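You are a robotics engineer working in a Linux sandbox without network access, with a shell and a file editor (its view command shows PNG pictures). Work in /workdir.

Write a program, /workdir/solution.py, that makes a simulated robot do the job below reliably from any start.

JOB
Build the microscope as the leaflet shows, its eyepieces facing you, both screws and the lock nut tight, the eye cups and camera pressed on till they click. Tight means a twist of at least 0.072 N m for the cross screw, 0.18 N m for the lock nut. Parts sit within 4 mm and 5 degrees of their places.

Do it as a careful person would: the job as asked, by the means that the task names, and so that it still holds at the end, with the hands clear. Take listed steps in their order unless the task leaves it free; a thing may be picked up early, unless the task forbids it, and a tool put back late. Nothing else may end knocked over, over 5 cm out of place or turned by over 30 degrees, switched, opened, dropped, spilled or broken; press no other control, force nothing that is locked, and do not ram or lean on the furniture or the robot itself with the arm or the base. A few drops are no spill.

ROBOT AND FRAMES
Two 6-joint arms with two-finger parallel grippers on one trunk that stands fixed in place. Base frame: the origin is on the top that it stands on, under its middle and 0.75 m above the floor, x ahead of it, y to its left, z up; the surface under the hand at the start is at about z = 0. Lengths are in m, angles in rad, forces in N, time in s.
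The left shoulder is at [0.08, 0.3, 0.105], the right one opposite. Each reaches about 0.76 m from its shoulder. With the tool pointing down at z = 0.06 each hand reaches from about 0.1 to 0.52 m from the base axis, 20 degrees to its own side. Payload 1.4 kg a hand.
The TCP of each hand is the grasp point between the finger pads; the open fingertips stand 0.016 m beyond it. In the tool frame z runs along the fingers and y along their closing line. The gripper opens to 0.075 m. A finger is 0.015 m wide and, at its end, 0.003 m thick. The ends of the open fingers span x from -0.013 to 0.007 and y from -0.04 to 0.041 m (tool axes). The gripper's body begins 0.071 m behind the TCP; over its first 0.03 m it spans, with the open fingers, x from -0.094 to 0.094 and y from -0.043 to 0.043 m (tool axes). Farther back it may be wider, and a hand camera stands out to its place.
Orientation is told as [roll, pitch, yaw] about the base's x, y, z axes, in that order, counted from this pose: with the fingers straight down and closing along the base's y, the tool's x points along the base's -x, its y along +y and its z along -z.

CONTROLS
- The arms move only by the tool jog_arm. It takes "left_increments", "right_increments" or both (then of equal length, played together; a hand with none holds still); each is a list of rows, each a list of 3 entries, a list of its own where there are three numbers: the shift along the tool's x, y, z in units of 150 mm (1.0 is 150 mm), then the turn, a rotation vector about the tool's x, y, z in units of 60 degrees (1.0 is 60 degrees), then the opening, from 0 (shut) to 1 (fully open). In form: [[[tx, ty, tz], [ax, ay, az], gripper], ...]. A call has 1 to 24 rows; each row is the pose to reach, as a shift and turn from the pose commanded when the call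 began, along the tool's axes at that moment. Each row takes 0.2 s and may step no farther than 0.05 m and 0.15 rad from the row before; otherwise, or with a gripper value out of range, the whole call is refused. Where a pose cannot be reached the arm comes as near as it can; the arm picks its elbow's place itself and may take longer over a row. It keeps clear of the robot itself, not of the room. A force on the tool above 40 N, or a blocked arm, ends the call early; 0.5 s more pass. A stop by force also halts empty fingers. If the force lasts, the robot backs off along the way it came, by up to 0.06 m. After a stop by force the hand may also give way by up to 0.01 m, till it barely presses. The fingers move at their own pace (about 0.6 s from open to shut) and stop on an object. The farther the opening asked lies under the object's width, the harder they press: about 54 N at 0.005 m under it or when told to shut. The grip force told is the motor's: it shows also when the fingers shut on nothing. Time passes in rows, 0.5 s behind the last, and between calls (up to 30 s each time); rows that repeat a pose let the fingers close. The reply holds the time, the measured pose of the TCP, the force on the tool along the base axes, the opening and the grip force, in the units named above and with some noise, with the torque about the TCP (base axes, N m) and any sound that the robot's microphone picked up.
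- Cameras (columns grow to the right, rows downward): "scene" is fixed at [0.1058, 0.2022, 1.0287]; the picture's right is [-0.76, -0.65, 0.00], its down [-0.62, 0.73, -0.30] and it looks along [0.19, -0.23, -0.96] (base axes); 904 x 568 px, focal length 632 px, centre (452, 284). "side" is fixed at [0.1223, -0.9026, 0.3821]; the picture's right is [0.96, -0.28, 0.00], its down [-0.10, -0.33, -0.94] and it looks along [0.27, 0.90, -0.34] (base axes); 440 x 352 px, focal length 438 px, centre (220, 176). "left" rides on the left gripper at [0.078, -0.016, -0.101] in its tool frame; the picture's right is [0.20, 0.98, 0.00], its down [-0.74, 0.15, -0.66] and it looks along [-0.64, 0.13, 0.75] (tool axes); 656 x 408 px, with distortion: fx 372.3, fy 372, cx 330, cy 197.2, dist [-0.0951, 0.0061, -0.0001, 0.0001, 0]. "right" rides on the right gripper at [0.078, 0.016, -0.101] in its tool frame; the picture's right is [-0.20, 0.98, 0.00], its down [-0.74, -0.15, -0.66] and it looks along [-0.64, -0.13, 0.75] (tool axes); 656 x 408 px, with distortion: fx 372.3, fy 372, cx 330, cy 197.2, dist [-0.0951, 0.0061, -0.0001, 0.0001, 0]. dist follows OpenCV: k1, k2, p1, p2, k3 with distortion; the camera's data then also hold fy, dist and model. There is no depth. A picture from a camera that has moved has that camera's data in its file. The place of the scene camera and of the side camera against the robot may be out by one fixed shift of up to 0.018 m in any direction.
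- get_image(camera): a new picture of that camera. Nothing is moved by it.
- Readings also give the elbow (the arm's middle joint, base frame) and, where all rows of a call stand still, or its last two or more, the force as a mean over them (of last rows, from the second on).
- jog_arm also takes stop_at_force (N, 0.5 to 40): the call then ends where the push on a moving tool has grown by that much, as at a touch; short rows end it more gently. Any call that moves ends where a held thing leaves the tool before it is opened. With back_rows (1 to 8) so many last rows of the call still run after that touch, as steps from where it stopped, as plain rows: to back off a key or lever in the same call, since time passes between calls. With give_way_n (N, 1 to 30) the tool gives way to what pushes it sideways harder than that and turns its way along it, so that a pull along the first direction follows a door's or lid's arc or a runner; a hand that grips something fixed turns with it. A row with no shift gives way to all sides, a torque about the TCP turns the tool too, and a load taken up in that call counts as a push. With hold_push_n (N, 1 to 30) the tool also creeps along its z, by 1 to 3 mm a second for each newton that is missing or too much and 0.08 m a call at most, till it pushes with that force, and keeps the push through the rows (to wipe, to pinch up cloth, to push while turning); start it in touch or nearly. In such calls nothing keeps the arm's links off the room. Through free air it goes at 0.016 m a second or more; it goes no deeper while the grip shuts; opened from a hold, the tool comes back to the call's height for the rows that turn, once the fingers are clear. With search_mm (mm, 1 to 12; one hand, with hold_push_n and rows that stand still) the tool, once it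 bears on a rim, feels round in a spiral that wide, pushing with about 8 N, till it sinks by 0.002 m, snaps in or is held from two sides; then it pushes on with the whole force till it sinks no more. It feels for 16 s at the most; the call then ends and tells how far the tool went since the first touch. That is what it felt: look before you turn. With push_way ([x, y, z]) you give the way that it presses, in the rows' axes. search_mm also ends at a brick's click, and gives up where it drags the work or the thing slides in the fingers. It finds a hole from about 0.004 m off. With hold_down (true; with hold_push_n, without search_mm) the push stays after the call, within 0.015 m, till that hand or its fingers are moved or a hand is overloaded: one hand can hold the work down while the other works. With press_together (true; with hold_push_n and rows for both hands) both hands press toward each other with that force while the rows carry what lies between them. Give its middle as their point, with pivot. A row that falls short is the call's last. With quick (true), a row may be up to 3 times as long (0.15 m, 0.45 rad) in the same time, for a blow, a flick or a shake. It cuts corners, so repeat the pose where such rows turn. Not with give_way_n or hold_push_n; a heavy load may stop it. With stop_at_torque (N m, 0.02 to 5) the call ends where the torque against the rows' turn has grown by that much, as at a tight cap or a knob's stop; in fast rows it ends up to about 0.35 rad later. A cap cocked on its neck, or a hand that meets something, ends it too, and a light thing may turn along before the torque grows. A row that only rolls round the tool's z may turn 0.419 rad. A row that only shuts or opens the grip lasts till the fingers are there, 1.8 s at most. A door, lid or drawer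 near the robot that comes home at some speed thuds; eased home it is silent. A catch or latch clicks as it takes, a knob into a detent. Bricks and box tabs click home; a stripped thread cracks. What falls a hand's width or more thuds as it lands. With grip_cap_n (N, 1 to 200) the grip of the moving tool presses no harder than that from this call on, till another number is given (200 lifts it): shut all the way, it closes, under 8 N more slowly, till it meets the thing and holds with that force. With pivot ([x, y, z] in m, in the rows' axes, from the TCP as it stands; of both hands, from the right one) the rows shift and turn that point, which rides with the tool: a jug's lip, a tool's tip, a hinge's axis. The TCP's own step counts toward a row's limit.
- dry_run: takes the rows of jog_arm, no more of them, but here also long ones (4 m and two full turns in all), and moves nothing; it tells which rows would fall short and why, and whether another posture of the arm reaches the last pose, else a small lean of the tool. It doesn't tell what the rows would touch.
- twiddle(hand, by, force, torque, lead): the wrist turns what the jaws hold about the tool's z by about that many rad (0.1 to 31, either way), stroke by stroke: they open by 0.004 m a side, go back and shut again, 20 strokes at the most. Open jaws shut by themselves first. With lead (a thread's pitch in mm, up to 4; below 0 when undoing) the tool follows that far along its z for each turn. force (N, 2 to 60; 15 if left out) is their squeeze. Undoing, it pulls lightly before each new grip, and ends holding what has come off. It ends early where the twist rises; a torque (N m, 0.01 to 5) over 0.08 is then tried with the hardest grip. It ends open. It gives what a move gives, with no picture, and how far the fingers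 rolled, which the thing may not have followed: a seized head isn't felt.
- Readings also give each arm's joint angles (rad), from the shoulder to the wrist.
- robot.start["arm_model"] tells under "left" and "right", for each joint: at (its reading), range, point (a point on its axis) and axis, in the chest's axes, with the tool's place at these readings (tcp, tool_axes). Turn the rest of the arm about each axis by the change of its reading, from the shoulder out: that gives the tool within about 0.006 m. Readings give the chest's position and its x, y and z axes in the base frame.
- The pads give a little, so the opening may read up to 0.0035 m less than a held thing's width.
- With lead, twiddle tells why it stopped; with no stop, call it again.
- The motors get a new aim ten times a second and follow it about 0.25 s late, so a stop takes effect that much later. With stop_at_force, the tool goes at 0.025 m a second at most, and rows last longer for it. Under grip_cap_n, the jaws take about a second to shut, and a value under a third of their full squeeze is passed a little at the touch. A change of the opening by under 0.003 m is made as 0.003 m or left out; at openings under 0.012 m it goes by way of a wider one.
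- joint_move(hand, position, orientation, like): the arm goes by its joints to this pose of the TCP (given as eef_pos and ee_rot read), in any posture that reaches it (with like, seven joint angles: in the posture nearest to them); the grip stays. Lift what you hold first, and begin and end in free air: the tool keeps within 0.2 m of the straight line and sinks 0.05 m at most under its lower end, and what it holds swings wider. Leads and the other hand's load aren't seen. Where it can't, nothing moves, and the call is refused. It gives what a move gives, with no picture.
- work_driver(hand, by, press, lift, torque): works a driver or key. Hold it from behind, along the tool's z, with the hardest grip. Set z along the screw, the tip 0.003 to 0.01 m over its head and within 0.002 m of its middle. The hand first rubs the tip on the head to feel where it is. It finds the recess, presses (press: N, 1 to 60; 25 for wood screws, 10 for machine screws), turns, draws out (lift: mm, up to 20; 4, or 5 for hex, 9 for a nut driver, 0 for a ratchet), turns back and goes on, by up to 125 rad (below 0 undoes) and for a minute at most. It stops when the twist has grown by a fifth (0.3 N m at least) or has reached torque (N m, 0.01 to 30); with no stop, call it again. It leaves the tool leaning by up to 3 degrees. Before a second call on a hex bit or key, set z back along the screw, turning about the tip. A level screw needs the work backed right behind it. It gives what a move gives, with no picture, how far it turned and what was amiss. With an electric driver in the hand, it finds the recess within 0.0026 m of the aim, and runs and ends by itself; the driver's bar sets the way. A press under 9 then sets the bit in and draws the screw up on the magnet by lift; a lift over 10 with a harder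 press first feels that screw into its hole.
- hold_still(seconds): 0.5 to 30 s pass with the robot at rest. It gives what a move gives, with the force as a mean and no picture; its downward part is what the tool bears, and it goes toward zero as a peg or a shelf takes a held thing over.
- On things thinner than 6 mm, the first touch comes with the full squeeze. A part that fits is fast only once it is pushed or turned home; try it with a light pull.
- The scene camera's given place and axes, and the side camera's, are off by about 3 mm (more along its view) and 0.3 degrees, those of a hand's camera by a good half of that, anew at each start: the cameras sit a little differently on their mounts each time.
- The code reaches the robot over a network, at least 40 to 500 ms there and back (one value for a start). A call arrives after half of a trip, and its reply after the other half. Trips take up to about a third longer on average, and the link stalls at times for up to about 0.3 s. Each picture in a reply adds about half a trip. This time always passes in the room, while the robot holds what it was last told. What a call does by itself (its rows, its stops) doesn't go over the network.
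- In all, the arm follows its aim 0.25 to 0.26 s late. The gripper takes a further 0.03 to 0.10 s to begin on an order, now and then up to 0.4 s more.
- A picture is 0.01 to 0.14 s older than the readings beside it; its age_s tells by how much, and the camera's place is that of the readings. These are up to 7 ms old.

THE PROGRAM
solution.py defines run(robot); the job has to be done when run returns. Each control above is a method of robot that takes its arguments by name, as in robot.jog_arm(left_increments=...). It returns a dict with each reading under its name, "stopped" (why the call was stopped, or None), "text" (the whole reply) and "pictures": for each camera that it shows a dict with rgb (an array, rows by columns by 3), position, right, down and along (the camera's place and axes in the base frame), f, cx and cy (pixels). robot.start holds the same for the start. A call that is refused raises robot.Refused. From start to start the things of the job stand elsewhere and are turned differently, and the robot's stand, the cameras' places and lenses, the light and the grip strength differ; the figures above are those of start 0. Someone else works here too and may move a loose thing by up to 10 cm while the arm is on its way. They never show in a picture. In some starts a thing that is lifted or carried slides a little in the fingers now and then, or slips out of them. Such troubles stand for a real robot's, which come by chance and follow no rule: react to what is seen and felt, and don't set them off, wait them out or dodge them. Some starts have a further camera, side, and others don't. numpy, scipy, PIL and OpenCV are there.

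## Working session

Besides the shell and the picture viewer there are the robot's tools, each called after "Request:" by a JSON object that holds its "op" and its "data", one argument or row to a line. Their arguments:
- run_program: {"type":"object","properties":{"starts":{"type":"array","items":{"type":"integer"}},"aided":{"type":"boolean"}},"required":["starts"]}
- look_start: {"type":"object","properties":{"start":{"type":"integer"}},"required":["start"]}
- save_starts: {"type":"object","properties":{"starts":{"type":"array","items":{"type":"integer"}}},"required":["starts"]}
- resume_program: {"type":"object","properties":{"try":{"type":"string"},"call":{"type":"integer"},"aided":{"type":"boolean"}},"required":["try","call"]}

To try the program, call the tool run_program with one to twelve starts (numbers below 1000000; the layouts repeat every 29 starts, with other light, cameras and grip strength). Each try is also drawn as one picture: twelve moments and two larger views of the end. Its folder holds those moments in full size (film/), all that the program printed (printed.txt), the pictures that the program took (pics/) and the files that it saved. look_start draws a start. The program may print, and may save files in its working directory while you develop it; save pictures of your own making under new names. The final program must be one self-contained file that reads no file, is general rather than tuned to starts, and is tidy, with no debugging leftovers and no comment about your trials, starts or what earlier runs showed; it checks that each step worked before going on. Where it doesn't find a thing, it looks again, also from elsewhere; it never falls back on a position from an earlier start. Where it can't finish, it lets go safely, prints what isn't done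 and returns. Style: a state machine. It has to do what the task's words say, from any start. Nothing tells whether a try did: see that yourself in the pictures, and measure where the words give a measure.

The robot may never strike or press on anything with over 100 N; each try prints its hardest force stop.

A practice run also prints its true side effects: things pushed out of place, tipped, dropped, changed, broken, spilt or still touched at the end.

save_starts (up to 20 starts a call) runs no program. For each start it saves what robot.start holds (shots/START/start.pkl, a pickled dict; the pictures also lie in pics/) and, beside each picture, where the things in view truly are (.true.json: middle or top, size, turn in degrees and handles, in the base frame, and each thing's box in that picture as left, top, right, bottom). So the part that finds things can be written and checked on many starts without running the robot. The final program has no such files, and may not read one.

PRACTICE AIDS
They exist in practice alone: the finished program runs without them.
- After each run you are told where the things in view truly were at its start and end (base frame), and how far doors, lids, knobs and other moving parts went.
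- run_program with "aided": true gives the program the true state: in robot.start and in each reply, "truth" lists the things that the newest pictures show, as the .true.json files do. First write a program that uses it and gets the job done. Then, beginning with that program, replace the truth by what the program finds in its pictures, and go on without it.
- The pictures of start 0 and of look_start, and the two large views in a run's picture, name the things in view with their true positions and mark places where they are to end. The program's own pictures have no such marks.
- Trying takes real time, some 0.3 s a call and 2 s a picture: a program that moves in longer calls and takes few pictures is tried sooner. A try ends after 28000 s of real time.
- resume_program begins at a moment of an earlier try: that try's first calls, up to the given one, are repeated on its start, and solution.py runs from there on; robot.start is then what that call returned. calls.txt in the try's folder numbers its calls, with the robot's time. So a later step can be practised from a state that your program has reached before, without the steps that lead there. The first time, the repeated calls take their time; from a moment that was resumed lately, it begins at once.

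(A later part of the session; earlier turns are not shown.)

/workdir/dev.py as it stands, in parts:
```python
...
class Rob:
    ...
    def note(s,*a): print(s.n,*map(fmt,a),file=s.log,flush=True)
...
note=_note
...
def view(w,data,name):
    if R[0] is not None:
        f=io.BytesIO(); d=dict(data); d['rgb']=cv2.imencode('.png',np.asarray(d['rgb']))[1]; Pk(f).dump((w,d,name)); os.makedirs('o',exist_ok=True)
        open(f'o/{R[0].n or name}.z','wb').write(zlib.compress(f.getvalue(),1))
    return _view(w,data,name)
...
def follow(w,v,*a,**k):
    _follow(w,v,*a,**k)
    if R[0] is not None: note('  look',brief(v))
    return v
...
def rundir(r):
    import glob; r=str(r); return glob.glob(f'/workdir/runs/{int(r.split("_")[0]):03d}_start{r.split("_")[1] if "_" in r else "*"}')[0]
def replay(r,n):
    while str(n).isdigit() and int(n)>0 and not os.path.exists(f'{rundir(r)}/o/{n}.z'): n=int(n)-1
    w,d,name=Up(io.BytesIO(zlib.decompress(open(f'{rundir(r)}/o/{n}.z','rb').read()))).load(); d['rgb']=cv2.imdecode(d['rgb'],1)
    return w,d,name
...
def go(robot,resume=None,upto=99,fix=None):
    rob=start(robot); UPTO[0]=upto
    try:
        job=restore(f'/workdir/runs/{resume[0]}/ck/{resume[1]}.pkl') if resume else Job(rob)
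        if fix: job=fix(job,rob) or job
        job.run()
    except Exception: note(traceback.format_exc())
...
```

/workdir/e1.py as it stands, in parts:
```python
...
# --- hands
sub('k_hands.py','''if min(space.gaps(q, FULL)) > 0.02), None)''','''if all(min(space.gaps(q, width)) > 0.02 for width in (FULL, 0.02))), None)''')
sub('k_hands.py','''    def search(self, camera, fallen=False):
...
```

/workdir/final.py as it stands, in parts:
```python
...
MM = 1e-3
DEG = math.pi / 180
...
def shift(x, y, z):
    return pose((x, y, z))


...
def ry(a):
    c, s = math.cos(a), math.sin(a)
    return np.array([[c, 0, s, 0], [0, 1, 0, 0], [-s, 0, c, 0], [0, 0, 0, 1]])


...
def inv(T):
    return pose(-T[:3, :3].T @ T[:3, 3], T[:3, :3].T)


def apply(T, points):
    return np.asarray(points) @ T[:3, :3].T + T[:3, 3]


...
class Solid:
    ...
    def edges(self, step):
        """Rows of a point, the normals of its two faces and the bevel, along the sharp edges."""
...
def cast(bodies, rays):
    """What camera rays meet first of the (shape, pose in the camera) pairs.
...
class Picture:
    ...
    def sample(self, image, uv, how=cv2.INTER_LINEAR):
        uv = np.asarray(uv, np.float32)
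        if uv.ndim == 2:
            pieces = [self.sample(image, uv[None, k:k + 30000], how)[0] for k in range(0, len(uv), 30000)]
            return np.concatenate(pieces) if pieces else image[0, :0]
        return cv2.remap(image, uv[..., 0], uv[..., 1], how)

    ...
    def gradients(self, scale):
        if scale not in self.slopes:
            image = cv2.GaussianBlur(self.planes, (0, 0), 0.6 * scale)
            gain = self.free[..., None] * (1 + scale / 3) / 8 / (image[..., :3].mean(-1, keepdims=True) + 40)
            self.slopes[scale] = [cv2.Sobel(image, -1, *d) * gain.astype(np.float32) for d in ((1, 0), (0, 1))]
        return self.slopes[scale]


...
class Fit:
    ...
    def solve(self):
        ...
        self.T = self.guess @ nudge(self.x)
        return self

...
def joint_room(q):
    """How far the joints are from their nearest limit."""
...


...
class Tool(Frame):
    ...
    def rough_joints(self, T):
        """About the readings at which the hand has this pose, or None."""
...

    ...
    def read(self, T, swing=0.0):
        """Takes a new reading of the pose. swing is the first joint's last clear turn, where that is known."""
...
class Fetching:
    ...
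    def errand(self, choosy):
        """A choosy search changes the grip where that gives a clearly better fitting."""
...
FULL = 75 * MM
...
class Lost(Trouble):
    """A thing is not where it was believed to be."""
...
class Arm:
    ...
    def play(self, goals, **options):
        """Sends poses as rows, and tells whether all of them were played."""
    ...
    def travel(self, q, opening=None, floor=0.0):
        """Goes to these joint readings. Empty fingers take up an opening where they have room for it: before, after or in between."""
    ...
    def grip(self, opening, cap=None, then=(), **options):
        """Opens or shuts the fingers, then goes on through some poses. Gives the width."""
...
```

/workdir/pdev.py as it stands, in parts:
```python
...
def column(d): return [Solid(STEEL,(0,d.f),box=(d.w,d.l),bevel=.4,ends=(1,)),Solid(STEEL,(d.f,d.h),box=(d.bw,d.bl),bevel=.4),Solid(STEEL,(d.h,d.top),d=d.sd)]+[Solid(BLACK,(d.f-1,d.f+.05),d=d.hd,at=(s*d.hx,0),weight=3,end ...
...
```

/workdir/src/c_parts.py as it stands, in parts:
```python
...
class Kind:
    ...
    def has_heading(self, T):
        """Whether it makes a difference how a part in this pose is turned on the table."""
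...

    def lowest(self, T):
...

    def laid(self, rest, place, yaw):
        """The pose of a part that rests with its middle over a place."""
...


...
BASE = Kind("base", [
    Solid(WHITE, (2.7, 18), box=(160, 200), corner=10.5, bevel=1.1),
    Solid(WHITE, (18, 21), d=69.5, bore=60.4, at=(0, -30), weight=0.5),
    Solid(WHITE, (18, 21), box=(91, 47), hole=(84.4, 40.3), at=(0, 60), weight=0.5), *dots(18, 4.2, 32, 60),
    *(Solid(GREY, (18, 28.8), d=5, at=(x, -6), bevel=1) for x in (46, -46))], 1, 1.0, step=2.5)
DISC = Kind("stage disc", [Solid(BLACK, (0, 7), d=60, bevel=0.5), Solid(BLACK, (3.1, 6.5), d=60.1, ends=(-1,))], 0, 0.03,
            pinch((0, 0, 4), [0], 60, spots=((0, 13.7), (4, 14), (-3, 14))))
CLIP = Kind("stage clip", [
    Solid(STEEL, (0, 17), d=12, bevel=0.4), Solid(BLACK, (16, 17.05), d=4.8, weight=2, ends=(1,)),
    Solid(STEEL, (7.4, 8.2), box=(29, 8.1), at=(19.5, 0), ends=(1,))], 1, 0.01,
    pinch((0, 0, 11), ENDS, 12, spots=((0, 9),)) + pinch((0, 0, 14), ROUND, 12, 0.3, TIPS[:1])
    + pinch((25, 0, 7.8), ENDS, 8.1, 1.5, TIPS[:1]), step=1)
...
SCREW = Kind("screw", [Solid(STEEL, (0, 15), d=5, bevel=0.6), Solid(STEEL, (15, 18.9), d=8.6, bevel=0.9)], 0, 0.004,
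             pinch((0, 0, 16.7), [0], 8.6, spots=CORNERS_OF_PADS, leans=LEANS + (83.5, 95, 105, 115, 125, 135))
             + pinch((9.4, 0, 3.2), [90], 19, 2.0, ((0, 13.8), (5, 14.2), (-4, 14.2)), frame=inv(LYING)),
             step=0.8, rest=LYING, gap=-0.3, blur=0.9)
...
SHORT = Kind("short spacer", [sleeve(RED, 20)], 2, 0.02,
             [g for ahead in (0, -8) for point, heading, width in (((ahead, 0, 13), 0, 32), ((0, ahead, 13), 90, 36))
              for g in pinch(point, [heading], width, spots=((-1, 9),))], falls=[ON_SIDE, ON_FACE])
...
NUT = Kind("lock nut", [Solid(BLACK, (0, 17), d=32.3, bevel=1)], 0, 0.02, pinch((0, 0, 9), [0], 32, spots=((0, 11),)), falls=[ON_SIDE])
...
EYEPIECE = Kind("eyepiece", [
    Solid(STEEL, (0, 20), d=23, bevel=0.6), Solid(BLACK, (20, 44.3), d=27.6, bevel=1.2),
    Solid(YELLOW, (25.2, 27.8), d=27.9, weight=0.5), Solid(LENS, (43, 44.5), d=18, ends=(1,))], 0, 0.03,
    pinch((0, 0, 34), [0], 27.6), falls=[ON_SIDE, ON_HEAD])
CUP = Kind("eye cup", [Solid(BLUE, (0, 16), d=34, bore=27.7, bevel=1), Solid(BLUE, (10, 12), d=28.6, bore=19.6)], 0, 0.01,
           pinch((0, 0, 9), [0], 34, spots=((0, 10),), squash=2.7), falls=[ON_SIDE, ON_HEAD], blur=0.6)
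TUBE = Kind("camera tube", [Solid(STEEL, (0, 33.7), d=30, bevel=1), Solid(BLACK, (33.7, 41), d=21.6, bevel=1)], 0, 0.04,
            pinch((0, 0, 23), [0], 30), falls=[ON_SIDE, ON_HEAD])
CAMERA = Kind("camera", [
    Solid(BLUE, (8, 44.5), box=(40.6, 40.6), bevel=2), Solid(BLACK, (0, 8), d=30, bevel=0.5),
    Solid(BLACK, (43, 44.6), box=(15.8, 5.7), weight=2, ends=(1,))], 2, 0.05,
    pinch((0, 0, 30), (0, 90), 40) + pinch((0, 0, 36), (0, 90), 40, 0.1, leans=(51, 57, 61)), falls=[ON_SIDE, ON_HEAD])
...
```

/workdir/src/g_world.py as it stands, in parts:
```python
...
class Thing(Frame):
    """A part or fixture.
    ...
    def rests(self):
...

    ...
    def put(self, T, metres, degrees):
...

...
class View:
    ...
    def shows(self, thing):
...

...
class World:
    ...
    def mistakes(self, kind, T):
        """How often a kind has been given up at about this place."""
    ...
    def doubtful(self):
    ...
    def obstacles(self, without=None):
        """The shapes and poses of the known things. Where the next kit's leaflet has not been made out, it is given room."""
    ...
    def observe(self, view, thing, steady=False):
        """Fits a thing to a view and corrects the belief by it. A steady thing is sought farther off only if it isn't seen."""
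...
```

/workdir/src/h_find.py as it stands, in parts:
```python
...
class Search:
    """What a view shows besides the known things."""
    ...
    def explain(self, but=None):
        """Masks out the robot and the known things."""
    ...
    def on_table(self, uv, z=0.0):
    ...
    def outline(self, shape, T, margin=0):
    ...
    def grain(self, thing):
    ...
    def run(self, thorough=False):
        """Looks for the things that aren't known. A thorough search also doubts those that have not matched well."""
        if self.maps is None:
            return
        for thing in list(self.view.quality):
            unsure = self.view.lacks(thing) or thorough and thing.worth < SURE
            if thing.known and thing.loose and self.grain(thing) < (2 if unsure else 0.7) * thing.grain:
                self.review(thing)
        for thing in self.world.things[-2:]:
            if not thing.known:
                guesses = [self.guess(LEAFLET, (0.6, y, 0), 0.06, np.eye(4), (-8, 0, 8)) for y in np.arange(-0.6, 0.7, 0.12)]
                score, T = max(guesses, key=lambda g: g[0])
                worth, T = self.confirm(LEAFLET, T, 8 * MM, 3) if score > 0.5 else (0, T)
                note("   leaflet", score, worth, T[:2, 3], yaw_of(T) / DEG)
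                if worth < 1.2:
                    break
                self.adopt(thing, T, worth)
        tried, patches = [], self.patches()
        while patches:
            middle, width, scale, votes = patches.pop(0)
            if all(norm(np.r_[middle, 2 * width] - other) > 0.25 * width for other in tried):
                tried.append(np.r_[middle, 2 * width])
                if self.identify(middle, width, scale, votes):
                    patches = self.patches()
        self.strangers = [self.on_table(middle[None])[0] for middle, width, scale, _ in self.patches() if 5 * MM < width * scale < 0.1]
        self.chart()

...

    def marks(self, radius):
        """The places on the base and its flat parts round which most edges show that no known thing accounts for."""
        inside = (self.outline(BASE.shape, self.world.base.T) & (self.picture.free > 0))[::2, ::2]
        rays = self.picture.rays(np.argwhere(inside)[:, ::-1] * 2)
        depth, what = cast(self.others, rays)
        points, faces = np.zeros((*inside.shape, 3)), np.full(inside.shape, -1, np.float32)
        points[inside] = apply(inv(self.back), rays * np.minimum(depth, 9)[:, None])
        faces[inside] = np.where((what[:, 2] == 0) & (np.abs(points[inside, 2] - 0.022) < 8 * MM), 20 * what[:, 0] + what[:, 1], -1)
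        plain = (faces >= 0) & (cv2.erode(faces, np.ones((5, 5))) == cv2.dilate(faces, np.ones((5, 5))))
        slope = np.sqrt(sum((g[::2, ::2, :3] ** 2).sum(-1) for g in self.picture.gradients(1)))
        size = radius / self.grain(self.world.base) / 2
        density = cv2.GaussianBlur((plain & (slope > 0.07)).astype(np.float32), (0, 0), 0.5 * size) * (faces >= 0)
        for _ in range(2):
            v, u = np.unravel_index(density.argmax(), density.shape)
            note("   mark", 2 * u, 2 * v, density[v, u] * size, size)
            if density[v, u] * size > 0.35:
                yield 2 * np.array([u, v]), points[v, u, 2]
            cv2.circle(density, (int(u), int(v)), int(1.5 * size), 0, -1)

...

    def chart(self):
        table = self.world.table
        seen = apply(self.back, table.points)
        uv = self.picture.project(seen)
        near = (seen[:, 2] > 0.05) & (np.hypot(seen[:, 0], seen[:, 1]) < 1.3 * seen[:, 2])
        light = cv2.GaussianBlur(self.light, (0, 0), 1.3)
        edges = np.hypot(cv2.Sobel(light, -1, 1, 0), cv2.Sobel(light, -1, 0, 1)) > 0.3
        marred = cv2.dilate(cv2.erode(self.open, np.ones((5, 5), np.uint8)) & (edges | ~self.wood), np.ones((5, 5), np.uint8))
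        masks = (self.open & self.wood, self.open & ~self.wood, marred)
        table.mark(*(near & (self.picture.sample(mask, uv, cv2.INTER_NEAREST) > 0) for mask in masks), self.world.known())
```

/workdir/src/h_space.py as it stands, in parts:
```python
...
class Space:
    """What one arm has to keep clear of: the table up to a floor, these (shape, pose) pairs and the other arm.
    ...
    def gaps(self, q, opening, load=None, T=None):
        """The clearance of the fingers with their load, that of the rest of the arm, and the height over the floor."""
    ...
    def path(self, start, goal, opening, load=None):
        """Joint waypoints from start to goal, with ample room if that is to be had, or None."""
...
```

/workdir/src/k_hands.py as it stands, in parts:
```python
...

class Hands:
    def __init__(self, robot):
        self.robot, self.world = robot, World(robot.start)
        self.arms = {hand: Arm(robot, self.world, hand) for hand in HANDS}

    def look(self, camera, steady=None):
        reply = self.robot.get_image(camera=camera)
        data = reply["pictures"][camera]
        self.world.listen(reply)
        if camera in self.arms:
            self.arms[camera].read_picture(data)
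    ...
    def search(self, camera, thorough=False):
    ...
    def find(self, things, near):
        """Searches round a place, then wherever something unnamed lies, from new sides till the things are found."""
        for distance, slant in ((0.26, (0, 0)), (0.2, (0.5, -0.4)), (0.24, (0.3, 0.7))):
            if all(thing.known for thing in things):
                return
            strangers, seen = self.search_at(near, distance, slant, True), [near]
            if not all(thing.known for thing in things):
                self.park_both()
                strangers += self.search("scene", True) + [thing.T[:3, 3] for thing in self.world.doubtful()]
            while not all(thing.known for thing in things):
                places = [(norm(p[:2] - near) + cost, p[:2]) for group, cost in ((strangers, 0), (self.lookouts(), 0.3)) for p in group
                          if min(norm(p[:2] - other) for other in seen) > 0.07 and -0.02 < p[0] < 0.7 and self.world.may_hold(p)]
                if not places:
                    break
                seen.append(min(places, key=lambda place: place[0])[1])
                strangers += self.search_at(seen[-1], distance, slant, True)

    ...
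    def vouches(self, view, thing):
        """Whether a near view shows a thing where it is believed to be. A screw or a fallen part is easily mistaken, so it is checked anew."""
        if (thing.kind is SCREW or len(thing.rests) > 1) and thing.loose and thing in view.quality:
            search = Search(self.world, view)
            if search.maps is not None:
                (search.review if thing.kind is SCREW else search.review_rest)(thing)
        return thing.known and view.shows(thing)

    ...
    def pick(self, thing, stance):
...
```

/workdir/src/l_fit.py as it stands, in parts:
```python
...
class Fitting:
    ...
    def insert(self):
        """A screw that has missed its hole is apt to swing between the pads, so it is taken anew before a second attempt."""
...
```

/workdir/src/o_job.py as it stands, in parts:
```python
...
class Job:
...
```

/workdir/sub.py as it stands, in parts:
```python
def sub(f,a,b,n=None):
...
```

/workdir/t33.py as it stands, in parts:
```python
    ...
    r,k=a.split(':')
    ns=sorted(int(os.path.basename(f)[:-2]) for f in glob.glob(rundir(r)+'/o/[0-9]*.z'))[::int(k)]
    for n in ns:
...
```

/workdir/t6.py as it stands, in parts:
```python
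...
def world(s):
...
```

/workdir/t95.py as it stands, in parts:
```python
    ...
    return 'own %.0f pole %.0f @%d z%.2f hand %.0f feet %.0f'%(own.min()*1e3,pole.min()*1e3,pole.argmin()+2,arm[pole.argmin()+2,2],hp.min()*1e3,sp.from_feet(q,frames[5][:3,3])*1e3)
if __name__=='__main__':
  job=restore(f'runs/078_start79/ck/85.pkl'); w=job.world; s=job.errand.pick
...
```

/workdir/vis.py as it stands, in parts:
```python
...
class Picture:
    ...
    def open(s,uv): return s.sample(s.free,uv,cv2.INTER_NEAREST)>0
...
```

```bash
cd /workdir; python3 - <<'E'
from sub import sub
s=open('src/h_find.py').read()
a=s.index('    def marks(self, radius):'); b=s.index('    def chart(self):')
s=s[:a]+'''    def marks(self):
        """The edges on the base and its flat parts that no known thing accounts for, and the height of what lies under each pixel.

        Both are given for every other row and column."""
        inside = (self.outline(BASE.shape, self.world.base.T) & (self.picture.free > 0))[::2, ::2]
        rays = self.picture.rays(np.argwhere(inside)[:, ::-1] * 2)
        depth, what = cast(self.others, rays)
        heights, faces = np.zeros(inside.shape), np.full(inside.shape, -1, np.float32)
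        heights[inside] = apply(inv(self.back), rays * np.minimum(depth, 9)[:, None])[:, 2]
        faces[inside] = np.where((what[:, 2] == 0) & (np.abs(heights[inside] - 0.022) < 6 * MM), 20 * what[:, 0] + what[:, 1], -1)
        plain = (faces >= 0) & (cv2.erode(faces, np.ones((5, 5))) == cv2.dilate(faces, np.ones((5, 5))))
        slope = np.sqrt(sum((g[::2, ::2, :3] ** 2).sum(-1) for g in self.picture.gradients(1)))
        return (plain & (slope > 0.07)).astype(np.float32), heights * (faces >= 0)

    def search_base(self, thing):
        """On the base the colours tell little, so a dropped part is known by its edges, which have to be new ones."""
        kind, base, found = thing.kind, self.world.base, [(0.0, None)]
        marks, heights = self.marks()
        size = kind.shape.radius / self.grain(base) / 2
        density = cv2.GaussianBlur(marks, (0, 0), 0.5 * size) * (heights > 0)
        v, u = np.unravel_index(density.argmax(), density.shape)
        for rest in kind.rests if density[v, u] * size > 0.35 else ():
            place = self.on_table(2 * np.array([[u, v]]), heights[v, u] + apply(rest, kind.shape.centre)[2])[0]
            for yaw in range(0, 360, 15) if kind.has_heading(rest) else (0,):
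                fit = self.fit(kind, shift(0, 0, heights[v, u]) @ kind.laid(rest, place, yaw * DEG), 0.25 * kind.shape.radius, 6, base)
                if fit.amount > 15:
                    T = inv(self.back) @ fit.solve().T
                    fit.edges.follow(self.picture, fit.T)
                    novelty = np.average(self.picture.sample(marks, fit.edges.uv / 2), weights=fit.edges.weight)
                    found.append((fit.quality + novelty - 0.08 * self.world.mistakes(kind, T), T, fit.quality, novelty))
        worth, T, *more = max(found, key=lambda option: option[0])
        T is not None and note("   on base", kind.name, density[v, u] * size, worth, *more, apply(T, kind.shape.centre), T[:3, 2])
        if worth > 1.0:
            thing.put(T, 2 * MM, 4)
            self.world.observe(self.view, thing)
            thing.grain = 0.0

'''+s[b:]
open('src/h_find.py','w').write(s)
E
cat > t110.py <<'E'
from dev import *
import time,glob
def run(r,n,kind):
    w,d,name=replay(r,n); v=w.follow(w.view(d,name))
    if not v.shows(w.base): return
    t=next((t for t in w.things if t.kind is kind and not t.known),None)
    if t is None: t=Thing(w.belief,kind)
    s=Search(w,v)
    if s.grain(w.base)>1e-3 or v.amount[w.base]<100: return
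    print(r,n,'g %.2f'%(s.grain(w.base)*1e3),end=' '); s.search_base(t)
if __name__=='__main__':
    import g_world; g_world.note=lambda *a:None
    for r,lo,hi in (('85_100',387,470),('83_1042',773,1070)):
        for n in sorted(int(os.path.basename(f)[:-2]) for f in glob.glob(rundir(r)+'/o/[0-9]*.z')):
            if lo<=n<=hi: run(r,n,SCREW)
E
python3 t110.py | cut -c1-200; grep -h "screw" runs/085_start100/printed.txt | tail -3; ls runs/085_start100
```

```text
85_100 387 g 0.63    on base screw 4.342 1.717 0.7898 0.9271 [0.383 -0.165 0.0216] [-0.872 -0.476 0.113]
85_100 392 g 0.69    on base screw 0.8289 0.434 0.2838 0.1502 [0.36 -0.252 0.0217] [-0.315 -0.942 0.113]
85_100 394 g 0.82    on base screw 1.314 0.7367 0.5467 0.19 [0.357 -0.238 0.0217] [-0.573 0.812 0.113]
85_100 396 g 0.69    on base screw 4.281 1.343 0.5903 0.7531 [0.384 -0.167 0.0216] [-0.939 -0.324 0.113]
85_100 398 g 0.95    on base screw 2.051 0.8161 0.534 0.2822 [0.36 -0.236 0.0217] [-0.332 0.936 0.113]
85_100 407 g 0.79    on base screw 3.27 1.05 0.4611 0.5892 [0.377 -0.164 0.0216] [-0.498 0.86 0.113]
85_100 410 g 0.95    on base screw 1.223 0.7402 0.5599 0.1803 [0.36 -0.24 0.0216] [0.215 -0.97 0.113]
85_100 427 g 0.70    on base screw 4.623 1.782 0.8225 0.9596 [0.383 -0.165 0.0216] [-0.878 -0.465 0.113]
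85_100 429 g 0.67    on base screw 4.634 1.704 0.7695 0.9342 [0.384 -0.165 0.0216] [-0.874 -0.473 0.113]
85_100 461 g 0.83    on base screw 4.045 1.333 0.5538 0.7788 [0.383 -0.166 0.0216] [0.518 0.848 0.113]
83_1042 773 g 0.64 83_1042 780 g 0.71 83_1042 782 g 0.73 83_1042 792 g 0.70    on base screw 2.422 0.6429 0.3199 0.323 [0.341 -0.32 0.0215] [-0.031 -0.993 0.113]
83_1042 794 g 0.67    on base screw 3.245 0.8807 0.4278 0.453 [0.288 -0.307 0.0215] [-0.964 0.239 0.113]
83_1042 814 g 0.67    on base screw 2.501 0.6994 0.3998 0.2996 [0.379 -0.32 0.0215] [0.954 0.277 0.113]
83_1042 818 g 0.78    on base screw 0.4404 0.3977 0.2655 0.1322 [0.37 -0.336 0.0215] [-0.515 -0.85 0.113]
83_1042 820 g 0.74 83_1042 833 g 0.49    on base screw 5.327 1.359 0.9015 0.5375 [0.429 -0.251 0.0287] [-0.992 0.0605 0.113]
83_1042 847 g 0.52    on base screw 4.669 1.668 0.9282 0.7402 [0.433 -0.252 0.0287] [0.976 -0.184 0.113]
83_1042 851 g 0.45    on base screw 1.439 0.6137 0.5524 0.06135 [0.383 -0.222 0.0215] [0.507 -0.855 0.113]
83_1042 853 g 0.44    on base screw 1.325 0.6461 0.5953 0.0508 [0.382 -0.222 0.0215] [0.409 -0.905 0.113]
83_1042 939 g 0.44    on base screw 1.531 0.6527 0.5773 0.07539 [0.383 -0.222 0.0215] [0.513 -0.851 0.113]
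83_1042 943 g 0.44    on base screw 1.278 0.569 0.5291 0.03988 [0.382 -0.219 0.0215] [0.456 -0.883 0.113]
83_1042 1014 g 0.52    on base screw 2.894 0.8045 0.4275 0.377 [0.387 -0.218 0.0215] [-0.96 0.256 0.113]
83_1042 1018 g 0.44    on base screw 1.225 0.6482 0.5831 0.06511 [0.383 -0.221 0.0215] [0.517 -0.849 0.113]
83_1042 1020 g 0.43    on base screw 1.048 0.6174 0.585 0.03245 [0.382 -0.22 0.0215] [0.446 -0.888 0.113]
83_1042 1033 g 0.73    on base screw 1.793 0.821 0.5919 0.2291 [0.431 -0.247 0.0288] [0.953 -0.282 0.113]
83_1042 1039 g 0.73    on base screw 2.004 0.5646 0.5269 0.1177 [0.433 -0.244 0.0288] [-0.226 -0.968 0.113]
83_1042 1041 g 0.70    on base screw 1.997 0.7988 0.5784 0.2204 [0.43 -0.246 0.0288] [0.954 -0.279 0.113]
83_1042 1055 g 0.85 83_1042 1063 g 0.83    on base screw 3.033 1.155 0.4787 0.6763 [0.39 -0.222 0.0215] [-0.855 0.506 0.113]
83_1042 1066 g 0.71    on base screw 2.136 0.8206 0.4269 0.3937 [0.384 -0.313 0.0215] [-0.884 0.453 0.113]
calls.txt
ck
film
film.png
log.txt
o
pics
printed.txt
solution.py
```

```bash
cd /workdir; python3 - <<'E'
from sub import sub
s=open('src/h_find.py').read()
a=s.index('    def search_base(self, thing):'); b=s.index('    def chart(self):')
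s=s[:a]+'''    def guesses_on_base(self, kind, marks, heights):
        """The poses in which a part may lie at the two places with most marks."""
        size = kind.shape.radius / self.grain(self.world.base) / 2
        density = cv2.GaussianBlur(marks, (0, 0), 0.5 * size) * (heights > 0)
        for _ in range(2):
            v, u = np.unravel_index(density.argmax(), density.shape)
            for rest in kind.rests if density[v, u] * size > 1 else ():
                place = self.on_table(2 * np.array([[u, v]]), heights[v, u] + apply(rest, kind.shape.centre)[2])[0]
                for yaw in range(0, 360, 15) if kind.has_heading(rest) else (0,):
                    yield shift(0, 0, heights[v, u]) @ kind.laid(rest, place, yaw * DEG)
            cv2.circle(density, (int(u), int(v)), int(1.5 * size), 0, -1)

    def search_base(self, thing):
        """On the base the colours tell little, so a dropped part is known by its edges, which have to be new ones."""
        kind, base, found = thing.kind, self.world.base, [(0.0, None)]
        if not self.view.shows(base) or self.grain(base) > 1 * MM:
            return
        marks, heights = self.marks()
        for guess in self.guesses_on_base(kind, marks, heights):
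            fit = self.fit(kind, guess, 0.25 * kind.shape.radius, 6, base)
            if fit.amount > 8:
                T = inv(self.back) @ fit.solve().T
                fit.edges.follow(self.picture, fit.T)
                novelty = np.average(self.picture.sample(marks, fit.edges.uv / 2), weights=fit.edges.weight)
                found.append((fit.quality + min(novelty, 1 if kind is SCREW else 0.35) - 0.08 * self.world.mistakes(kind, T), T))
        worth, T = max(found, key=lambda option: option[0])
        T is not None and note("   on base", kind.name, worth, apply(T, kind.shape.centre), T[:3, 2])
        if worth > (1.4 if kind is SCREW else 1.0):
            thing.put(T, 2 * MM, 4)
            self.world.observe(self.view, thing)
            thing.grain = 0.0

'''+s[b:]
open('src/h_find.py','w').write(s)
sub('h_find.py','''        self.strangers = [''','''        for thing in self.world.things:
            if thorough and thing.dropped:
                self.search_base(thing)
                self.explain()
        self.strangers = [''')
sub('k_hands.py','''                strangers += self.search("scene", True) + [thing.T[:3, 3] for thing in self.world.doubtful()]
''','''                strangers += self.search("scene", True) + [thing.T[:3, 3] for thing in self.world.doubtful()]
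            if any(thing.dropped for thing in things):
                strangers += list(apply(self.world.base.T, BASE_LOOKOUTS))
''')
sub('k_hands.py','''

class Hands:''','''
BASE_LOOKOUTS = np.array([(-55, 50, 0), (55, 50, 0), (0, -45, 0)]) * MM


class Hands:''')
sub('k_hands.py','''            if search.maps is not None:
                (search''','''            if thing.fallen and thing.kind.lowest(thing.T) > 0.01:
                search.explain(thing)
                search.search_base(thing)
            elif search.maps is not None:
                (search''')
E
sed -n 1,12p src/k_hands.py; cat build.py | head -40
cat > t111.py <<'E'
from t110 import *
import g_world; g_world.note=lambda *a:None
for n in (773,833,847): run('83_1042',n,SCREW); print()
import random
random.seed(1)
for r in ('85_109','85_101'):
    ns=sorted(int(os.path.basename(f)[:-2]) for f in glob.glob(rundir(r)+'/o/[0-9]*.z'))
    for n in random.sample(ns,14):
        t0=time.time(); run(r,n,random.choice([CLIP,NUT,EYEPIECE,CUP,TUBE,CAMERA,SHORT,DISC])); 
        if time.time()-t0>1: print('  %.0fs'%(time.time()-t0))
E
timeout 200 python3 t111.py | cut -c1-200; grep -n "checkpoint" runs/085_start100/log.txt | tail -8; grep -n "checkpoint" runs/085_start101/log.txt | tail -5;  grep "checkpoint" runs/085_start109/log.txt | grep -i "focus" 
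```

```text
from j_arm import *
# ---------------------------------------------------------------------------------------------
# Looking, picking and putting.

POSTURES = [rz(heading * DEG) @ ry(-lean * DEG) @ DOWN @ rz(roll * DEG)
            for heading in range(0, 360, 20) for lean in (0, 15, 30, 45) for roll in (0, 45, -45, 90, -90, 135, -135, 180)
            if lean or not roll]
LOOKOUTS = np.array([(0.5, 0.3), (0.2, 0.3), (0.18, 0.1), (0.45, 0.1), (0.47, -0.12), (0.17, -0.1), (0.18, -0.29), (0.48, -0.3)])

BASE_LOOKOUTS = np.array([(-55, 50, 0), (55, 50, 0), (0, -45, 0)]) * MM


# concatenates src/*.py into final.py (and into solution.py with -s), without the development notes
import os,re,sys,ast,collections
HEAD='''"""Builds the bench microscope of the leaflet.

Every part is a small solid model whose edges are fitted to the pictures. One Kalman filter holds the
poses of the parts and the errors of the arms and cameras. A planner picks grips, regrips and paths
that are clear of everything known, and the state machine in Job takes the leaflet's steps in order:
take a part, fit it, check it, tighten or press it, and recover when a check fails.
"""
'''
out=[]
for f in sorted(os.listdir('src')):
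    if not f.endswith('.py'): continue
    s=open('src/'+f).read()
    s=re.sub(r'^from [a-z]_\w+ import \*\n','',s,flags=re.M)
    s=re.sub(r'^def (note|desc|checkpoint)\(.*\n(    .*\n)+\n*','',s,flags=re.M)
    s=re.sub(r'^ +(\w+ and )?(note|checkpoint)\(.*\n','',s,flags=re.M)
    out.append(s.strip('\n'))
text=HEAD+'\n\n\n'.join(out)+'\n'
tree=ast.parse(text); compile(text,'final.py','exec')
open('final.py','w').write(text)
if '-s' in sys.argv: open('solution.py','w').write(text)
words=collections.Counter(re.findall(r'\w+',text))
defined={n.name for n in ast.walk(tree) if isinstance(n,(ast.FunctionDef,ast.ClassDef))}|{n.id for n in ast.walk(tree) if isinstance(n,ast.Name) and isinstance(n.ctx,ast.Store)}|{n.attr for n in ast.walk(tree) if isinstance(n,ast.Attribute) and isinstance(n.ctx,ast.Store)}
print(text.count('\n'),'lines; used once:',[d for d in defined if words[d]==1],'; long lines:',sum(len(l)>150 for l in text.split('\n')), '; notes:',words['note'],words['desc'])
for fn in ast.walk(tree):
    if isinstance(fn,ast.FunctionDef):
        st={n.id for n in ast.walk(fn) if isinstance(n,ast.Name) and isinstance(n.ctx,ast.Store)}|{a.arg for a in fn.args.args}; ld={n.id for n in ast.walk(fn) if isinstance(n,ast.Name) and isinstance(n.ctx,ast.Load)}
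        if st-ld-{'_','self'}: print('unused in',fn.name,st-ld-{'_','self'})
83_1042 773 g 0.64    on base screw 1.655 [0.434 -0.252 0.0287] [0.992 -0.0617 0.113]

83_1042 833 g 0.49    on base screw 1.684 [0.434 -0.251 0.0287] [0.992 -0.0597 0.113]

83_1042 847 g 0.52    on base screw 1.691 [0.434 -0.252 0.0286] [0.991 -0.0721 0.113]

85_109 135 g 0.53 85_109 765 g 0.90 85_109 55 g 0.63 85_109 269 g 0.51 85_109 114 g 0.47 85_109 649 g 0.70 85_109 550 g 0.42    on base stage clip 1.004 [0.392 -0.138 0.0265] [-1.21e-05 0.000133 1]
  1s
85_109 88 g 0.34 85_109 667 g 0.81 85_101 57 g 0.39 85_101 86 g 0.70 85_101 154 g 0.71    on base camera tube 0.4839 [0.31 -0.0886 0.033] [0.401 0.916 2.03e-05]
  1s
85_101 188 g 0.80 
600:492 == checkpoint left screw next=plan t=836 cpu=95
601:492 == checkpoint left screw next=fetch t=836 cpu=95
604:492 == checkpoint left screw next=take t=836 cpu=101
610:505 == checkpoint left screw next=recover t=858 cpu=101
652:531 == checkpoint left screw next=plan t=928 cpu=107
653:531 == checkpoint left screw next=fetch t=928 cpu=107
656:531 == checkpoint left screw next=take t=928 cpu=112
663:548 == checkpoint left screw next=recover t=953 cpu=113
160:65 == checkpoint stage disc next=recover t=134 cpu=25
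161:65 == checkpoint stage disc next=plan t=134 cpu=25
162:65 == checkpoint stage disc next=fetch t=134 cpu=25
164:65 == checkpoint stage disc next=take t=134 cpu=25
170:79 == checkpoint stage disc next=recover t=153 cpu=26
820 == checkpoint focus arm next=plan t=1403 cpu=112
820 == checkpoint focus arm next=fetch t=1403 cpu=112
820 == checkpoint focus arm next=take t=1403 cpu=113
832 == checkpoint focus arm next=fit t=1424 cpu=113
852 == checkpoint focus arm next=check t=1457 cpu=119
853 == checkpoint focus arm next=accept t=1457 cpu=120
```

```bash
cd /workdir; python3 - <<'E'
from sub import sub
sub('h_find.py','else 1.0):\n            thing.put','else 1.05):\n            thing.put')
sub('k_hands.py','''(0.48, -0.3)])

BASE_LOOK''','''(0.48, -0.3)])
BASE_LOOK''')
E
grep -n "checkpoint" runs/085_start100/log.txt | awk -F: '{print $2}' | awk '$1>300 && $1<400'; grep "checkpoint" runs/085_start109/log.txt | grep "next=fit"
cat >> fixes.py <<'E'
def onbase(J,rob):
    H,w=J.hands,J.world; rng=np.random.default_rng(3)
    def st():
        arm=H.arms[J.errand.pick.hand]; t=arm.held; k=t.kind; space=Space(w,arm.hand,w.obstacles(t))
        for i in range(3000):
            T=k.laid(ry(rng.uniform(0,25)*DEG),apply(w.base.T,np.array([rng.choice([-55,55]),-65,0])*MM),rng.uniform(0,6.3)); T=shift(0,0,.032-k.lowest(T))@T
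            q=arm.tool.rough_joints(T@inv(t.local))
            if joint_room(q)>.1 and min(space.gaps(q,FULL,apply(t.local,k.skin)))>.006: break
        arm.travel(q); note('DROP',k.name,t.T[:3,3]); arm.holding=0; arm.grip(FULL); arm.play([arm.aim]*4); raise Lost(t)
    J.state=st
E
cat > solution.py <<'E'
import sys,os; sys.path.insert(0,'/workdir')
from fixes import *
def run(robot):
    s=int(os.getcwd().split('start')[-1]); CAP[0]={100:620,101:200,109:900}[s]
    go(robot,*{100:(('085_start100',373),6,None),101:(('085_start101',79),2,None),109:(('085_start109',790),10,onbase)}[s])
E
```

```text
307 == checkpoint left screw next=check t=443 cpu=54
308 == checkpoint left screw next=turn t=443 cpu=55
40 == checkpoint stage disc next=fit t=99 cpu=20
68 == checkpoint left clip next=fit t=138 cpu=26
102 == checkpoint right clip next=fit t=174 cpu=29
192 == checkpoint column next=fit t=297 cpu=45
249 == checkpoint left screw next=fit t=379 cpu=59
420 == checkpoint right screw next=fit t=760 cpu=80
593 == checkpoint long spacer next=fit t=1108 cpu=91
671 == checkpoint ring lamp next=fit t=1218 cpu=98
761 == checkpoint short spacer next=fit t=1342 cpu=105
832 == checkpoint focus arm next=fit t=1424 cpu=113
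```

```bash
cd /workdir; grep -n "checkpoint\|TROUBLE" runs/085_start100/log.txt | awk -F: '{print $2}' | awk '$1>200' | head -14; grep "checkpoint" runs/085_start109/log.txt | tail -4
```

```text
204 == checkpoint column next=accept t=294 cpu=38
204 == checkpoint left screw next=plan t=294 cpu=38
204 == checkpoint left screw next=fetch t=294 cpu=38
204 == checkpoint left screw next=take t=294 cpu=43
217 == checkpoint left screw next=set_down t=316 cpu=44
225 == checkpoint left screw next=plan t=326 cpu=44
225 == checkpoint left screw next=fetch t=326 cpu=44
225 == checkpoint left screw next=take t=326 cpu=48
237 == checkpoint left screw next=fit t=347 cpu=49
307 == checkpoint left screw next=check t=443 cpu=54
308 == checkpoint left screw next=turn t=443 cpu=55
492 TROUBLE the fingers shut on nothing where the left screw should be
492 == checkpoint left screw next=recover t=836 cpu=95
492 == checkpoint left screw next=plan t=836 cpu=95
832 == checkpoint focus arm next=fit t=1424 cpu=113
852 == checkpoint focus arm next=check t=1457 cpu=119
853 == checkpoint focus arm next=accept t=1457 cpu=120
853 == checkpoint lock nut next=plan t=1457 cpu=120
```

```bash
cd /workdir; python3 - <<'E'
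s=open('fixes.py').read()
s=s.replace("""    def st():
        arm=H.arms[J.errand.pick.hand]; t=arm.held; k=t.kind; space""","""    def st():
        nxt=J.plan
        while nxt not in (J.fit,J.set_down): nxt=nxt()
        arm=H.arms[J.errand.pick.hand]; t=arm.held; k=t.kind; space""")
open('fixes.py','w').write(s)
E
cat > solution.py <<'E'
import sys,os; sys.path.insert(0,'/workdir')
from fixes import *
def run(robot):
    s=int(os.getcwd().split('start')[-1]); CAP[0]={100:560,101:200,109:980}[s]
    go(robot,*{100:(('085_start100',308),5,None),101:(('085_start101',79),2,None),109:(('085_start109',853),11,onbase)}[s])
E
```

```text
(no output)
```

Request:
{"op": "resume_program", "data": {
  "try": "085_start100",
  "call": 308,
  "aided": true
}}

```text
start 100: the program ran to its end; ended at 1211 s after 326 calls; force stops 0; side effects: none; picture: runs/086_start100/film.png
truly, at the start (base frame, m): microscope base middle [0.358, -0.201, 0.015], turned -93.0 degrees; stage disc middle [0.14, -0.161, 0.004], turned 52.0 degrees; stage clip middle [0.263, 0.142, 0.009], turned 92.0 degrees; stage clip middle [0.218, -0.386, 0.009], turned -160.0 degrees; upright column middle [0.48, -0.001, 0.089], turned -98.0 degrees; long spacer middle [0.325, 0.14, 0.035], turned -141.0 degrees; ring lamp middle [0.385, 0.008, 0.01], turned -176.0 degrees; short spacer middle [0.463, 0.157, 0.01], turned 118.0 degrees; focus arm middle [0.244, -0.042, 0.025], turned 110.0 degrees; zoom barrel middle [0.573, -0.48, 0.051], turned 155.0 degrees; binocular head middle [0.464, -0.44, 0.031], turned -95.0 degrees; eyepiece middle [0.331, -0.342, 0.022], turned 54.0 degrees; eyepiece middle [0.288, -0.456, 0.022], turned -165.0 degrees; camera tube middle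 [0.218, -0.194, 0.021], turned -62.0 degrees; cross screw middle [0.386, -0.329, 0.004], turned -11.0 degrees; cross screw middle [0.495, -0.168, 0.004], turned 84.0 degrees
truly, at the end (base frame, m): microscope base middle [0.358, -0.201, 0.015], turned -93.0 degrees; stage disc middle [0.328, -0.2, 0.022], turned 35.0 degrees; stage clip middle [0.344, -0.234, 0.027], turned 115.0 degrees; stage clip middle [0.347, -0.167, 0.027], turned -121.0 degrees; upright column middle [0.418, -0.205, 0.107], turned -93.0 degrees; long spacer middle [0.325, 0.14, 0.035], turned -141.0 degrees; ring lamp middle [0.385, 0.008, 0.01], turned -176.0 degrees; short spacer middle [0.463, 0.157, 0.01], turned 118.0 degrees; focus arm middle [0.244, -0.042, 0.025], turned 110.0 degrees; zoom barrel middle [0.573, -0.48, 0.051], turned 155.0 degrees; binocular head middle [0.464, -0.44, 0.031], turned -95.0 degrees; eyepiece middle [0.331, -0.342, 0.022], turned 54.0 degrees; eyepiece middle [0.288, -0.456, 0.022], turned -165.0 degrees; camera tube middle [0.218, -0.194, 0.021], turned -62.0 degrees; lock nut middle [0.221, 0.066, 0.009], turned -25.0 degrees; eye cup middle [0.147, -0.323, 0.008], turned 93.0 degrees
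```

Request:
{"op": "resume_program", "data": {
  "try": "085_start101",
  "call": 79,
  "aided": true
}}

```text
start 101: the program ran to its end; ended at 200 s after 43 calls; force stops 0; side effects: none; picture: runs/087_start101/film.png
truly, at the start (base frame, m): microscope base middle [0.316, -0.081, 0.015], turned -89.0 degrees; stage disc middle [0.082, 0.15, 0.004], turned -56.0 degrees; stage clip middle [0.122, -0.151, 0.009], turned 87.0 degrees; stage clip middle [0.132, -0.353, 0.009], turned -29.0 degrees; upright column middle [0.431, 0.103, 0.089], turned 73.0 degrees; long spacer middle [0.416, 0.205, 0.035], turned 126.0 degrees; ring lamp middle [0.316, 0.102, 0.01], turned 180.0 degrees; short spacer middle [0.345, 0.257, 0.01], turned 152.0 degrees; focus arm middle [0.206, 0.202, 0.025], turned 14.0 degrees; zoom barrel middle [0.427, -0.225, 0.051], turned -107.0 degrees; binocular head middle [0.505, -0.373, 0.031], turned 28.0 degrees; eyepiece middle [0.182, -0.085, 0.022], turned 2.0 degrees; eyepiece middle [0.388, -0.345, 0.022], turned -117.0 degrees; camera tube middle [0.247, -0.315, 0.021], turned 122.0 degrees; cross screw middle [0.242, 0.03, 0.004], turned 166.0 degrees; cross screw middle [0.171, 0.033, 0.004], turned -92.0 degrees
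truly, at the end (base frame, m): microscope base middle [0.316, -0.081, 0.015], turned -89.0 degrees; stage disc middle [0.287, -0.082, 0.022], turned 82.0 degrees; stage clip middle [0.303, -0.048, 0.027], turned -116.0 degrees; stage clip middle [0.132, -0.353, 0.009], turned -29.0 degrees; upright column middle [0.431, 0.103, 0.089], turned 73.0 degrees; long spacer middle [0.416, 0.205, 0.035], turned 126.0 degrees; ring lamp middle [0.316, 0.102, 0.01], turned 180.0 degrees; short spacer middle [0.345, 0.257, 0.01], turned 152.0 degrees; focus arm middle [0.206, 0.202, 0.025], turned 14.0 degrees; zoom barrel middle [0.427, -0.225, 0.051], turned -107.0 degrees; binocular head middle [0.505, -0.373, 0.031], turned 28.0 degrees; eyepiece middle [0.182, -0.085, 0.022], turned 2.0 degrees; eyepiece middle [0.388, -0.345, 0.022], turned -117.0 degrees; camera tube middle [0.247, -0.315, 0.021], turned 122.0 degrees; cross screw middle [0.242, 0.03, 0.004], turned 166.0 degrees; cross screw middle [0.171, 0.033, 0.004], turned -92.0 degrees
```

```bash
cd /workdir; grep -v "  look\|patch\|nudged\|sought" runs/086_start100/log.txt | cut -c1-190 | head -90; echo; grep -v "  look\|patch\|nudged\|sought" runs/087_start101/log.txt | cut -c1-160 | head -12
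```

```text
322    held up [-0.89 1.22 -1.65]
325   stroke 5 0 [-9.3 7.4 -0.8] [0.03 -0.07 0.06] [-1.0 -0.8 3.8|-0.1 0.0 0.4]
326   missed False [-0.921 0.705 0.6] None
332    held up [0.789 -0.88 2.56]
338   stroke 5 0 [-5.9 4.4 -0.9] [0 -0.07 0.09] [-1.3 0.5 1.1|-0.1 0.3 0.1]
339   missed False [-2.18 -2.06 1.3] None
348    held up [-0.701 -0.296 0.925]
351   stroke 5 0 [-1.3 -0.5 0] [0.06 -0.05 0.04] [-1.0 1.5 2.1|-0.1 0.3 0.5]
352   missed False [-2.26 -0.775 1.65] None
358    held up [0.307 -1.02 1.43]
365    held up [0.687 -0.501 1.84]
368   stroke 5 0 [-9.2 7 -0.8] [0.05 -0.04 0.06] [-1.9 0.8 2.4|-0.1 0.2 0.3]
369   missed False [-0.738 -0.677 1.46] None
379   stroke 5 0 [-8.8 8 -1.3] [0 -0.03 0.04] [0.2 0.6 0.9|-0.4 0.2 0.3]
380   missed False [-0.841 -1.65 1.1] None
387    review eyepiece 0.9795 1.029
387    review screw 1.404 1.647
387    on base screw 0.6249 [0.355 -0.234 0.0217] [0.456 -0.883 0.113]
391    review eyepiece 1.547 1.597
393    on base screw 0.8093 [0.357 -0.167 0.0216] [0.651 0.75 0.113]
395    review eyepiece 1.524 1.574
395    review camera 1.54 1.59
395    on base screw 0.768 [0.36 -0.165 0.0216] [-0.503 -0.857 0.113]
397    review camera 1.751 1.801
397    on base screw 0.78 [0.355 -0.227 0.0217] [-0.6 -0.792 0.113]
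399    review eyepiece 1.527 1.577
399    review eyepiece 1.494 1.544
405    review wooden block 1.472 1.522
405    on base screw 0.6964 [0.361 -0.239 0.0217] [0.488 -0.866 0.113]
409    on base screw 0.7491 [0.45 -0.163 0.0216] [-0.0027 0.994 0.113]
411    review long spacer 1.418 1.514
414    review wooden block 1.555 1.605
414    review eyepiece 1.348 1.398
422    review eyepiece 1.466 1.516
427    review binocular head 1.543 1.593
432    review eyepiece 1.527 1.577
432    review eyepiece 1.355 1.405
436    review eyepiece 1.766 1.816
436    review eyepiece 0.5997 0.6497
444    review camera tube 1.366 1.416
453    on base screw 0.9388 [0.44 -0.197 0.0295] [-0.198 0.974 0.113]
464    review long spacer 1.552 1.602
479    review eyepiece 1.539 1.589
512    on base screw 0.5437 [0.359 -0.233 0.0216] [-0.0675 0.991 0.113]
515    review eyepiece 1.602 1.652
517    on base screw 0.5719 [0.363 -0.242 0.0216] [-0.852 0.512 0.113]
519    on base screw 0.865 [0.36 -0.24 0.0216] [-0.73 0.674 0.113]
525    review ring lamp 0.9166 0.9666
525    on base screw 0.7089 [0.363 -0.186 0.0216] [-0.556 0.823 0.113]
529    review short spacer 1.244 1.294
534    review zoom barrel 1.406 1.456
545 TROUBLE the fingers shut on nothing where the left screw should be
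545 == checkpoint left screw next=recover t=990 cpu=73
545 == checkpoint left screw next=plan t=990 cpu=73
545 == checkpoint left screw next=fetch t=990 cpu=73
545 swing 60 60
545 errand left screw screw False l c0.7 l83.5 w9 h71 z22 l c0.8 l83.5 w9 h59 z22 [0.303 0.0697]
545 == checkpoint left screw next=take t=990 cpu=78
549    review screw -0.5036 -0.166
549 TROUBLE the screw is not in its place
549 == checkpoint left screw next=recover t=1003 cpu=79
576    review eyepiece 1.586 1.636
625    review focus arm 0.6076 0.6576
634 == checkpoint left screw next=plan t=1211 cpu=108

81 result 0.8204 131.6 [-0.3 -0.9 0.2|1.2 -0.3 -0.0] [0.2 0.3 0.4|0.4 0.4 0.1]
81 == checkpoint stage disc next=plan t=155 cpu=1
81 == checkpoint stage disc next=check t=155 cpu=1
82 result 0.8211 131.5 [-0.3 -0.9 0.3|1.2 -0.3 0.0] [0.2 0.2 0.3|0.3 0.3 0.1]
84 result 0.8144 132 [-0.3 -0.9 0.3|1.2 -0.2 0.0] [0.2 0.2 0.2|0.2 0.2 0.1]
84 == checkpoint stage disc next=accept t=156 cpu=2
84 == checkpoint left clip next=plan t=156 cpu=2
84 == checkpoint left clip next=fetch t=156 cpu=2
84 errand left clip stage clip True r c0.8 l0 w12 h102 z26 r c1.6 l0 w12 h146 z26 b0.7 [0.314 -0.0309]
84 == checkpoint left clip next=take t=156 cpu=5
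94 grip stage clip 0.0109 [-0.1 0.7 0.1|-0.0 -0.2 -0.3]
95 == checkpoint left clip next=fit t=173 cpu=5
```

```bash
cd /workdir; python3 ov.py 86_100 387 409 453 525 -r -s 1; tail -5 runs/086_start100/printed.txt | cut -c1-300
```

```text
387 base:224/0.84 colum:187/0.76 clip:76/0.75 clip:64/0.97 eyepi:56/0.64 disc:41/0.87 space:35/0.74 lamp:33/0.54 tube:26/0.85 screw:25/0.45
  nudged screw 0.6941 0.8552 [0.2 0.5 1.4|0.5 -0.0 -0.1]
409 lamp:466/0.72 base:117/0.83 arm:352/0.75 nut:45/0.78 colum:32/0.93 screw:22/0.86 clip:7/0.59
453 base:132/0.77 lamp:273/0.66 colum:118/0.94 disc:109/0.53 clip:82/0.77 clip:69/0.86 arm:66/0.75 tube:17/0.36 screw:11/0.67
  nudged ring lamp 0.477 0.6604 [-0.3 0.7 -0.0|0.0 0.0 0.1]
525 base:205/0.76 colum:141/0.69 clip:105/0.79 head:67/0.64 disc:64/0.30 lamp:51/0.66 screw:27/0.70 clip:10/0.42
```

View /workdir/v/a.png

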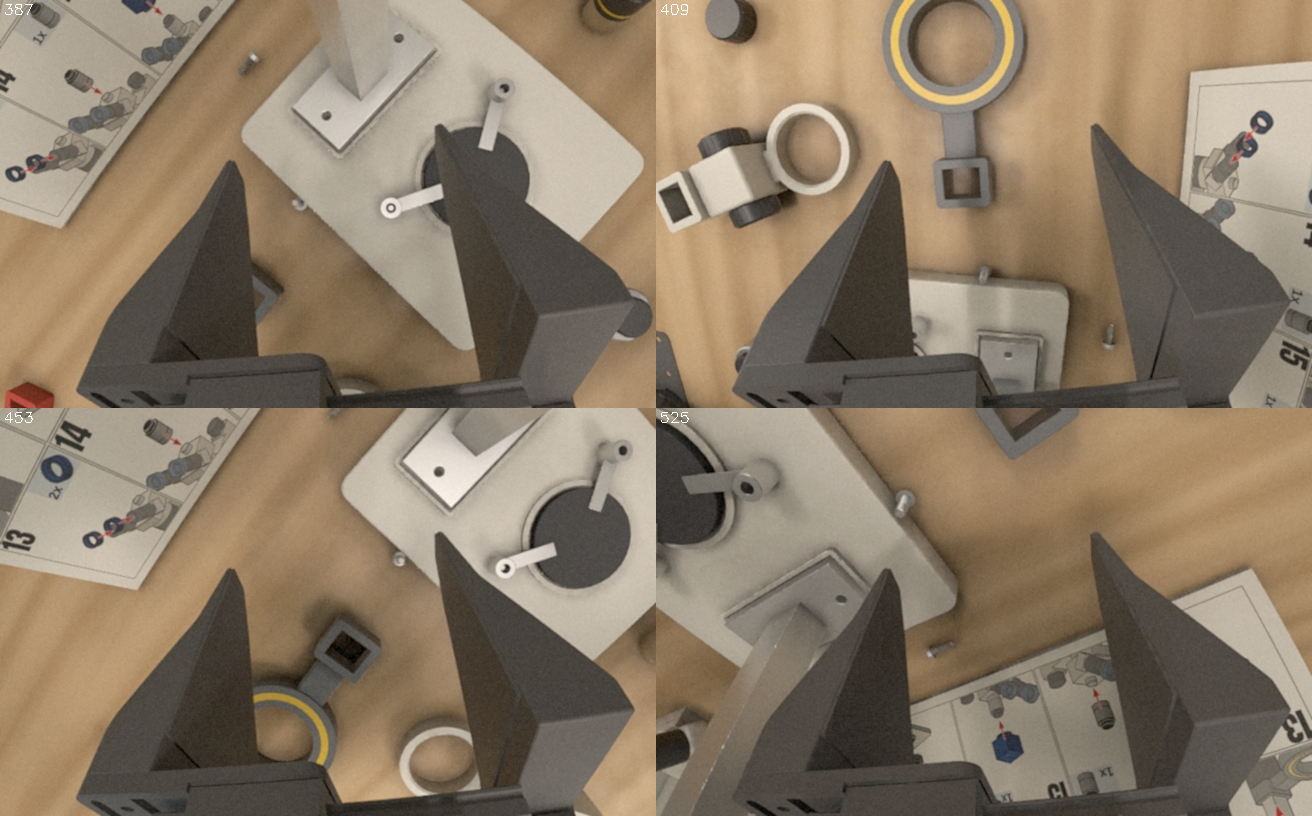

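```bash
cd /workdir; cat >> fixes.py <<'E'
def onbase2(J,rob):
    H,w=J.hands,J.world; s=int(os.getcwd().split('start')[-1]); rng=np.random.default_rng(s); todo={CLIP:1,SCREW:1}; fit0=Job.fit
    def drop(arm):
        t=arm.held; k=t.kind; space=Space(w,arm.hand,w.obstacles(t))
        for i in range(6000):
            T=k.laid(ry(rng.uniform(0,25)*DEG)@k.rests[0] if k is not SCREW else ry(rng.uniform(0,90)*DEG),apply(w.base.T,np.array([rng.choice([-52,52]),rng.choice([-62,22] if k is SCREW else [-65]),0])*MM),rng.uniform(0,6.3)); T=shift(0,0,.023-k.lowest(T))@T
            q=arm.tool.rough_joints(T@inv(t.local))
            if joint_room(q)>.1 and min(space.gaps(q,arm.tool.width+.008,apply(t.local,k.skin)))>.003: break
        else: note('DROP noq'); return
        arm.travel(q); note('DROP',k.name,t.T[:3,3]); arm.holding=0; arm.grip(min(arm.tool.width+.008,FULL)); arm.play([arm.aim]*4); raise Lost(t)
    def fit(self):
        k=self.errand.thing.kind
        if todo.get(k): todo[k]=0; drop(H.arms[self.errand.pick.hand])
        return fit0(self)
    fit.__name__='fit'; Job.fit=fit
E
cat > solution.py <<'E'
import sys,os; sys.path.insert(0,'/workdir')
from fixes import *
def run(robot):
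    CAP[0]=470; go(robot,None,5,onbase2)
E
```

```text
(no output)
```

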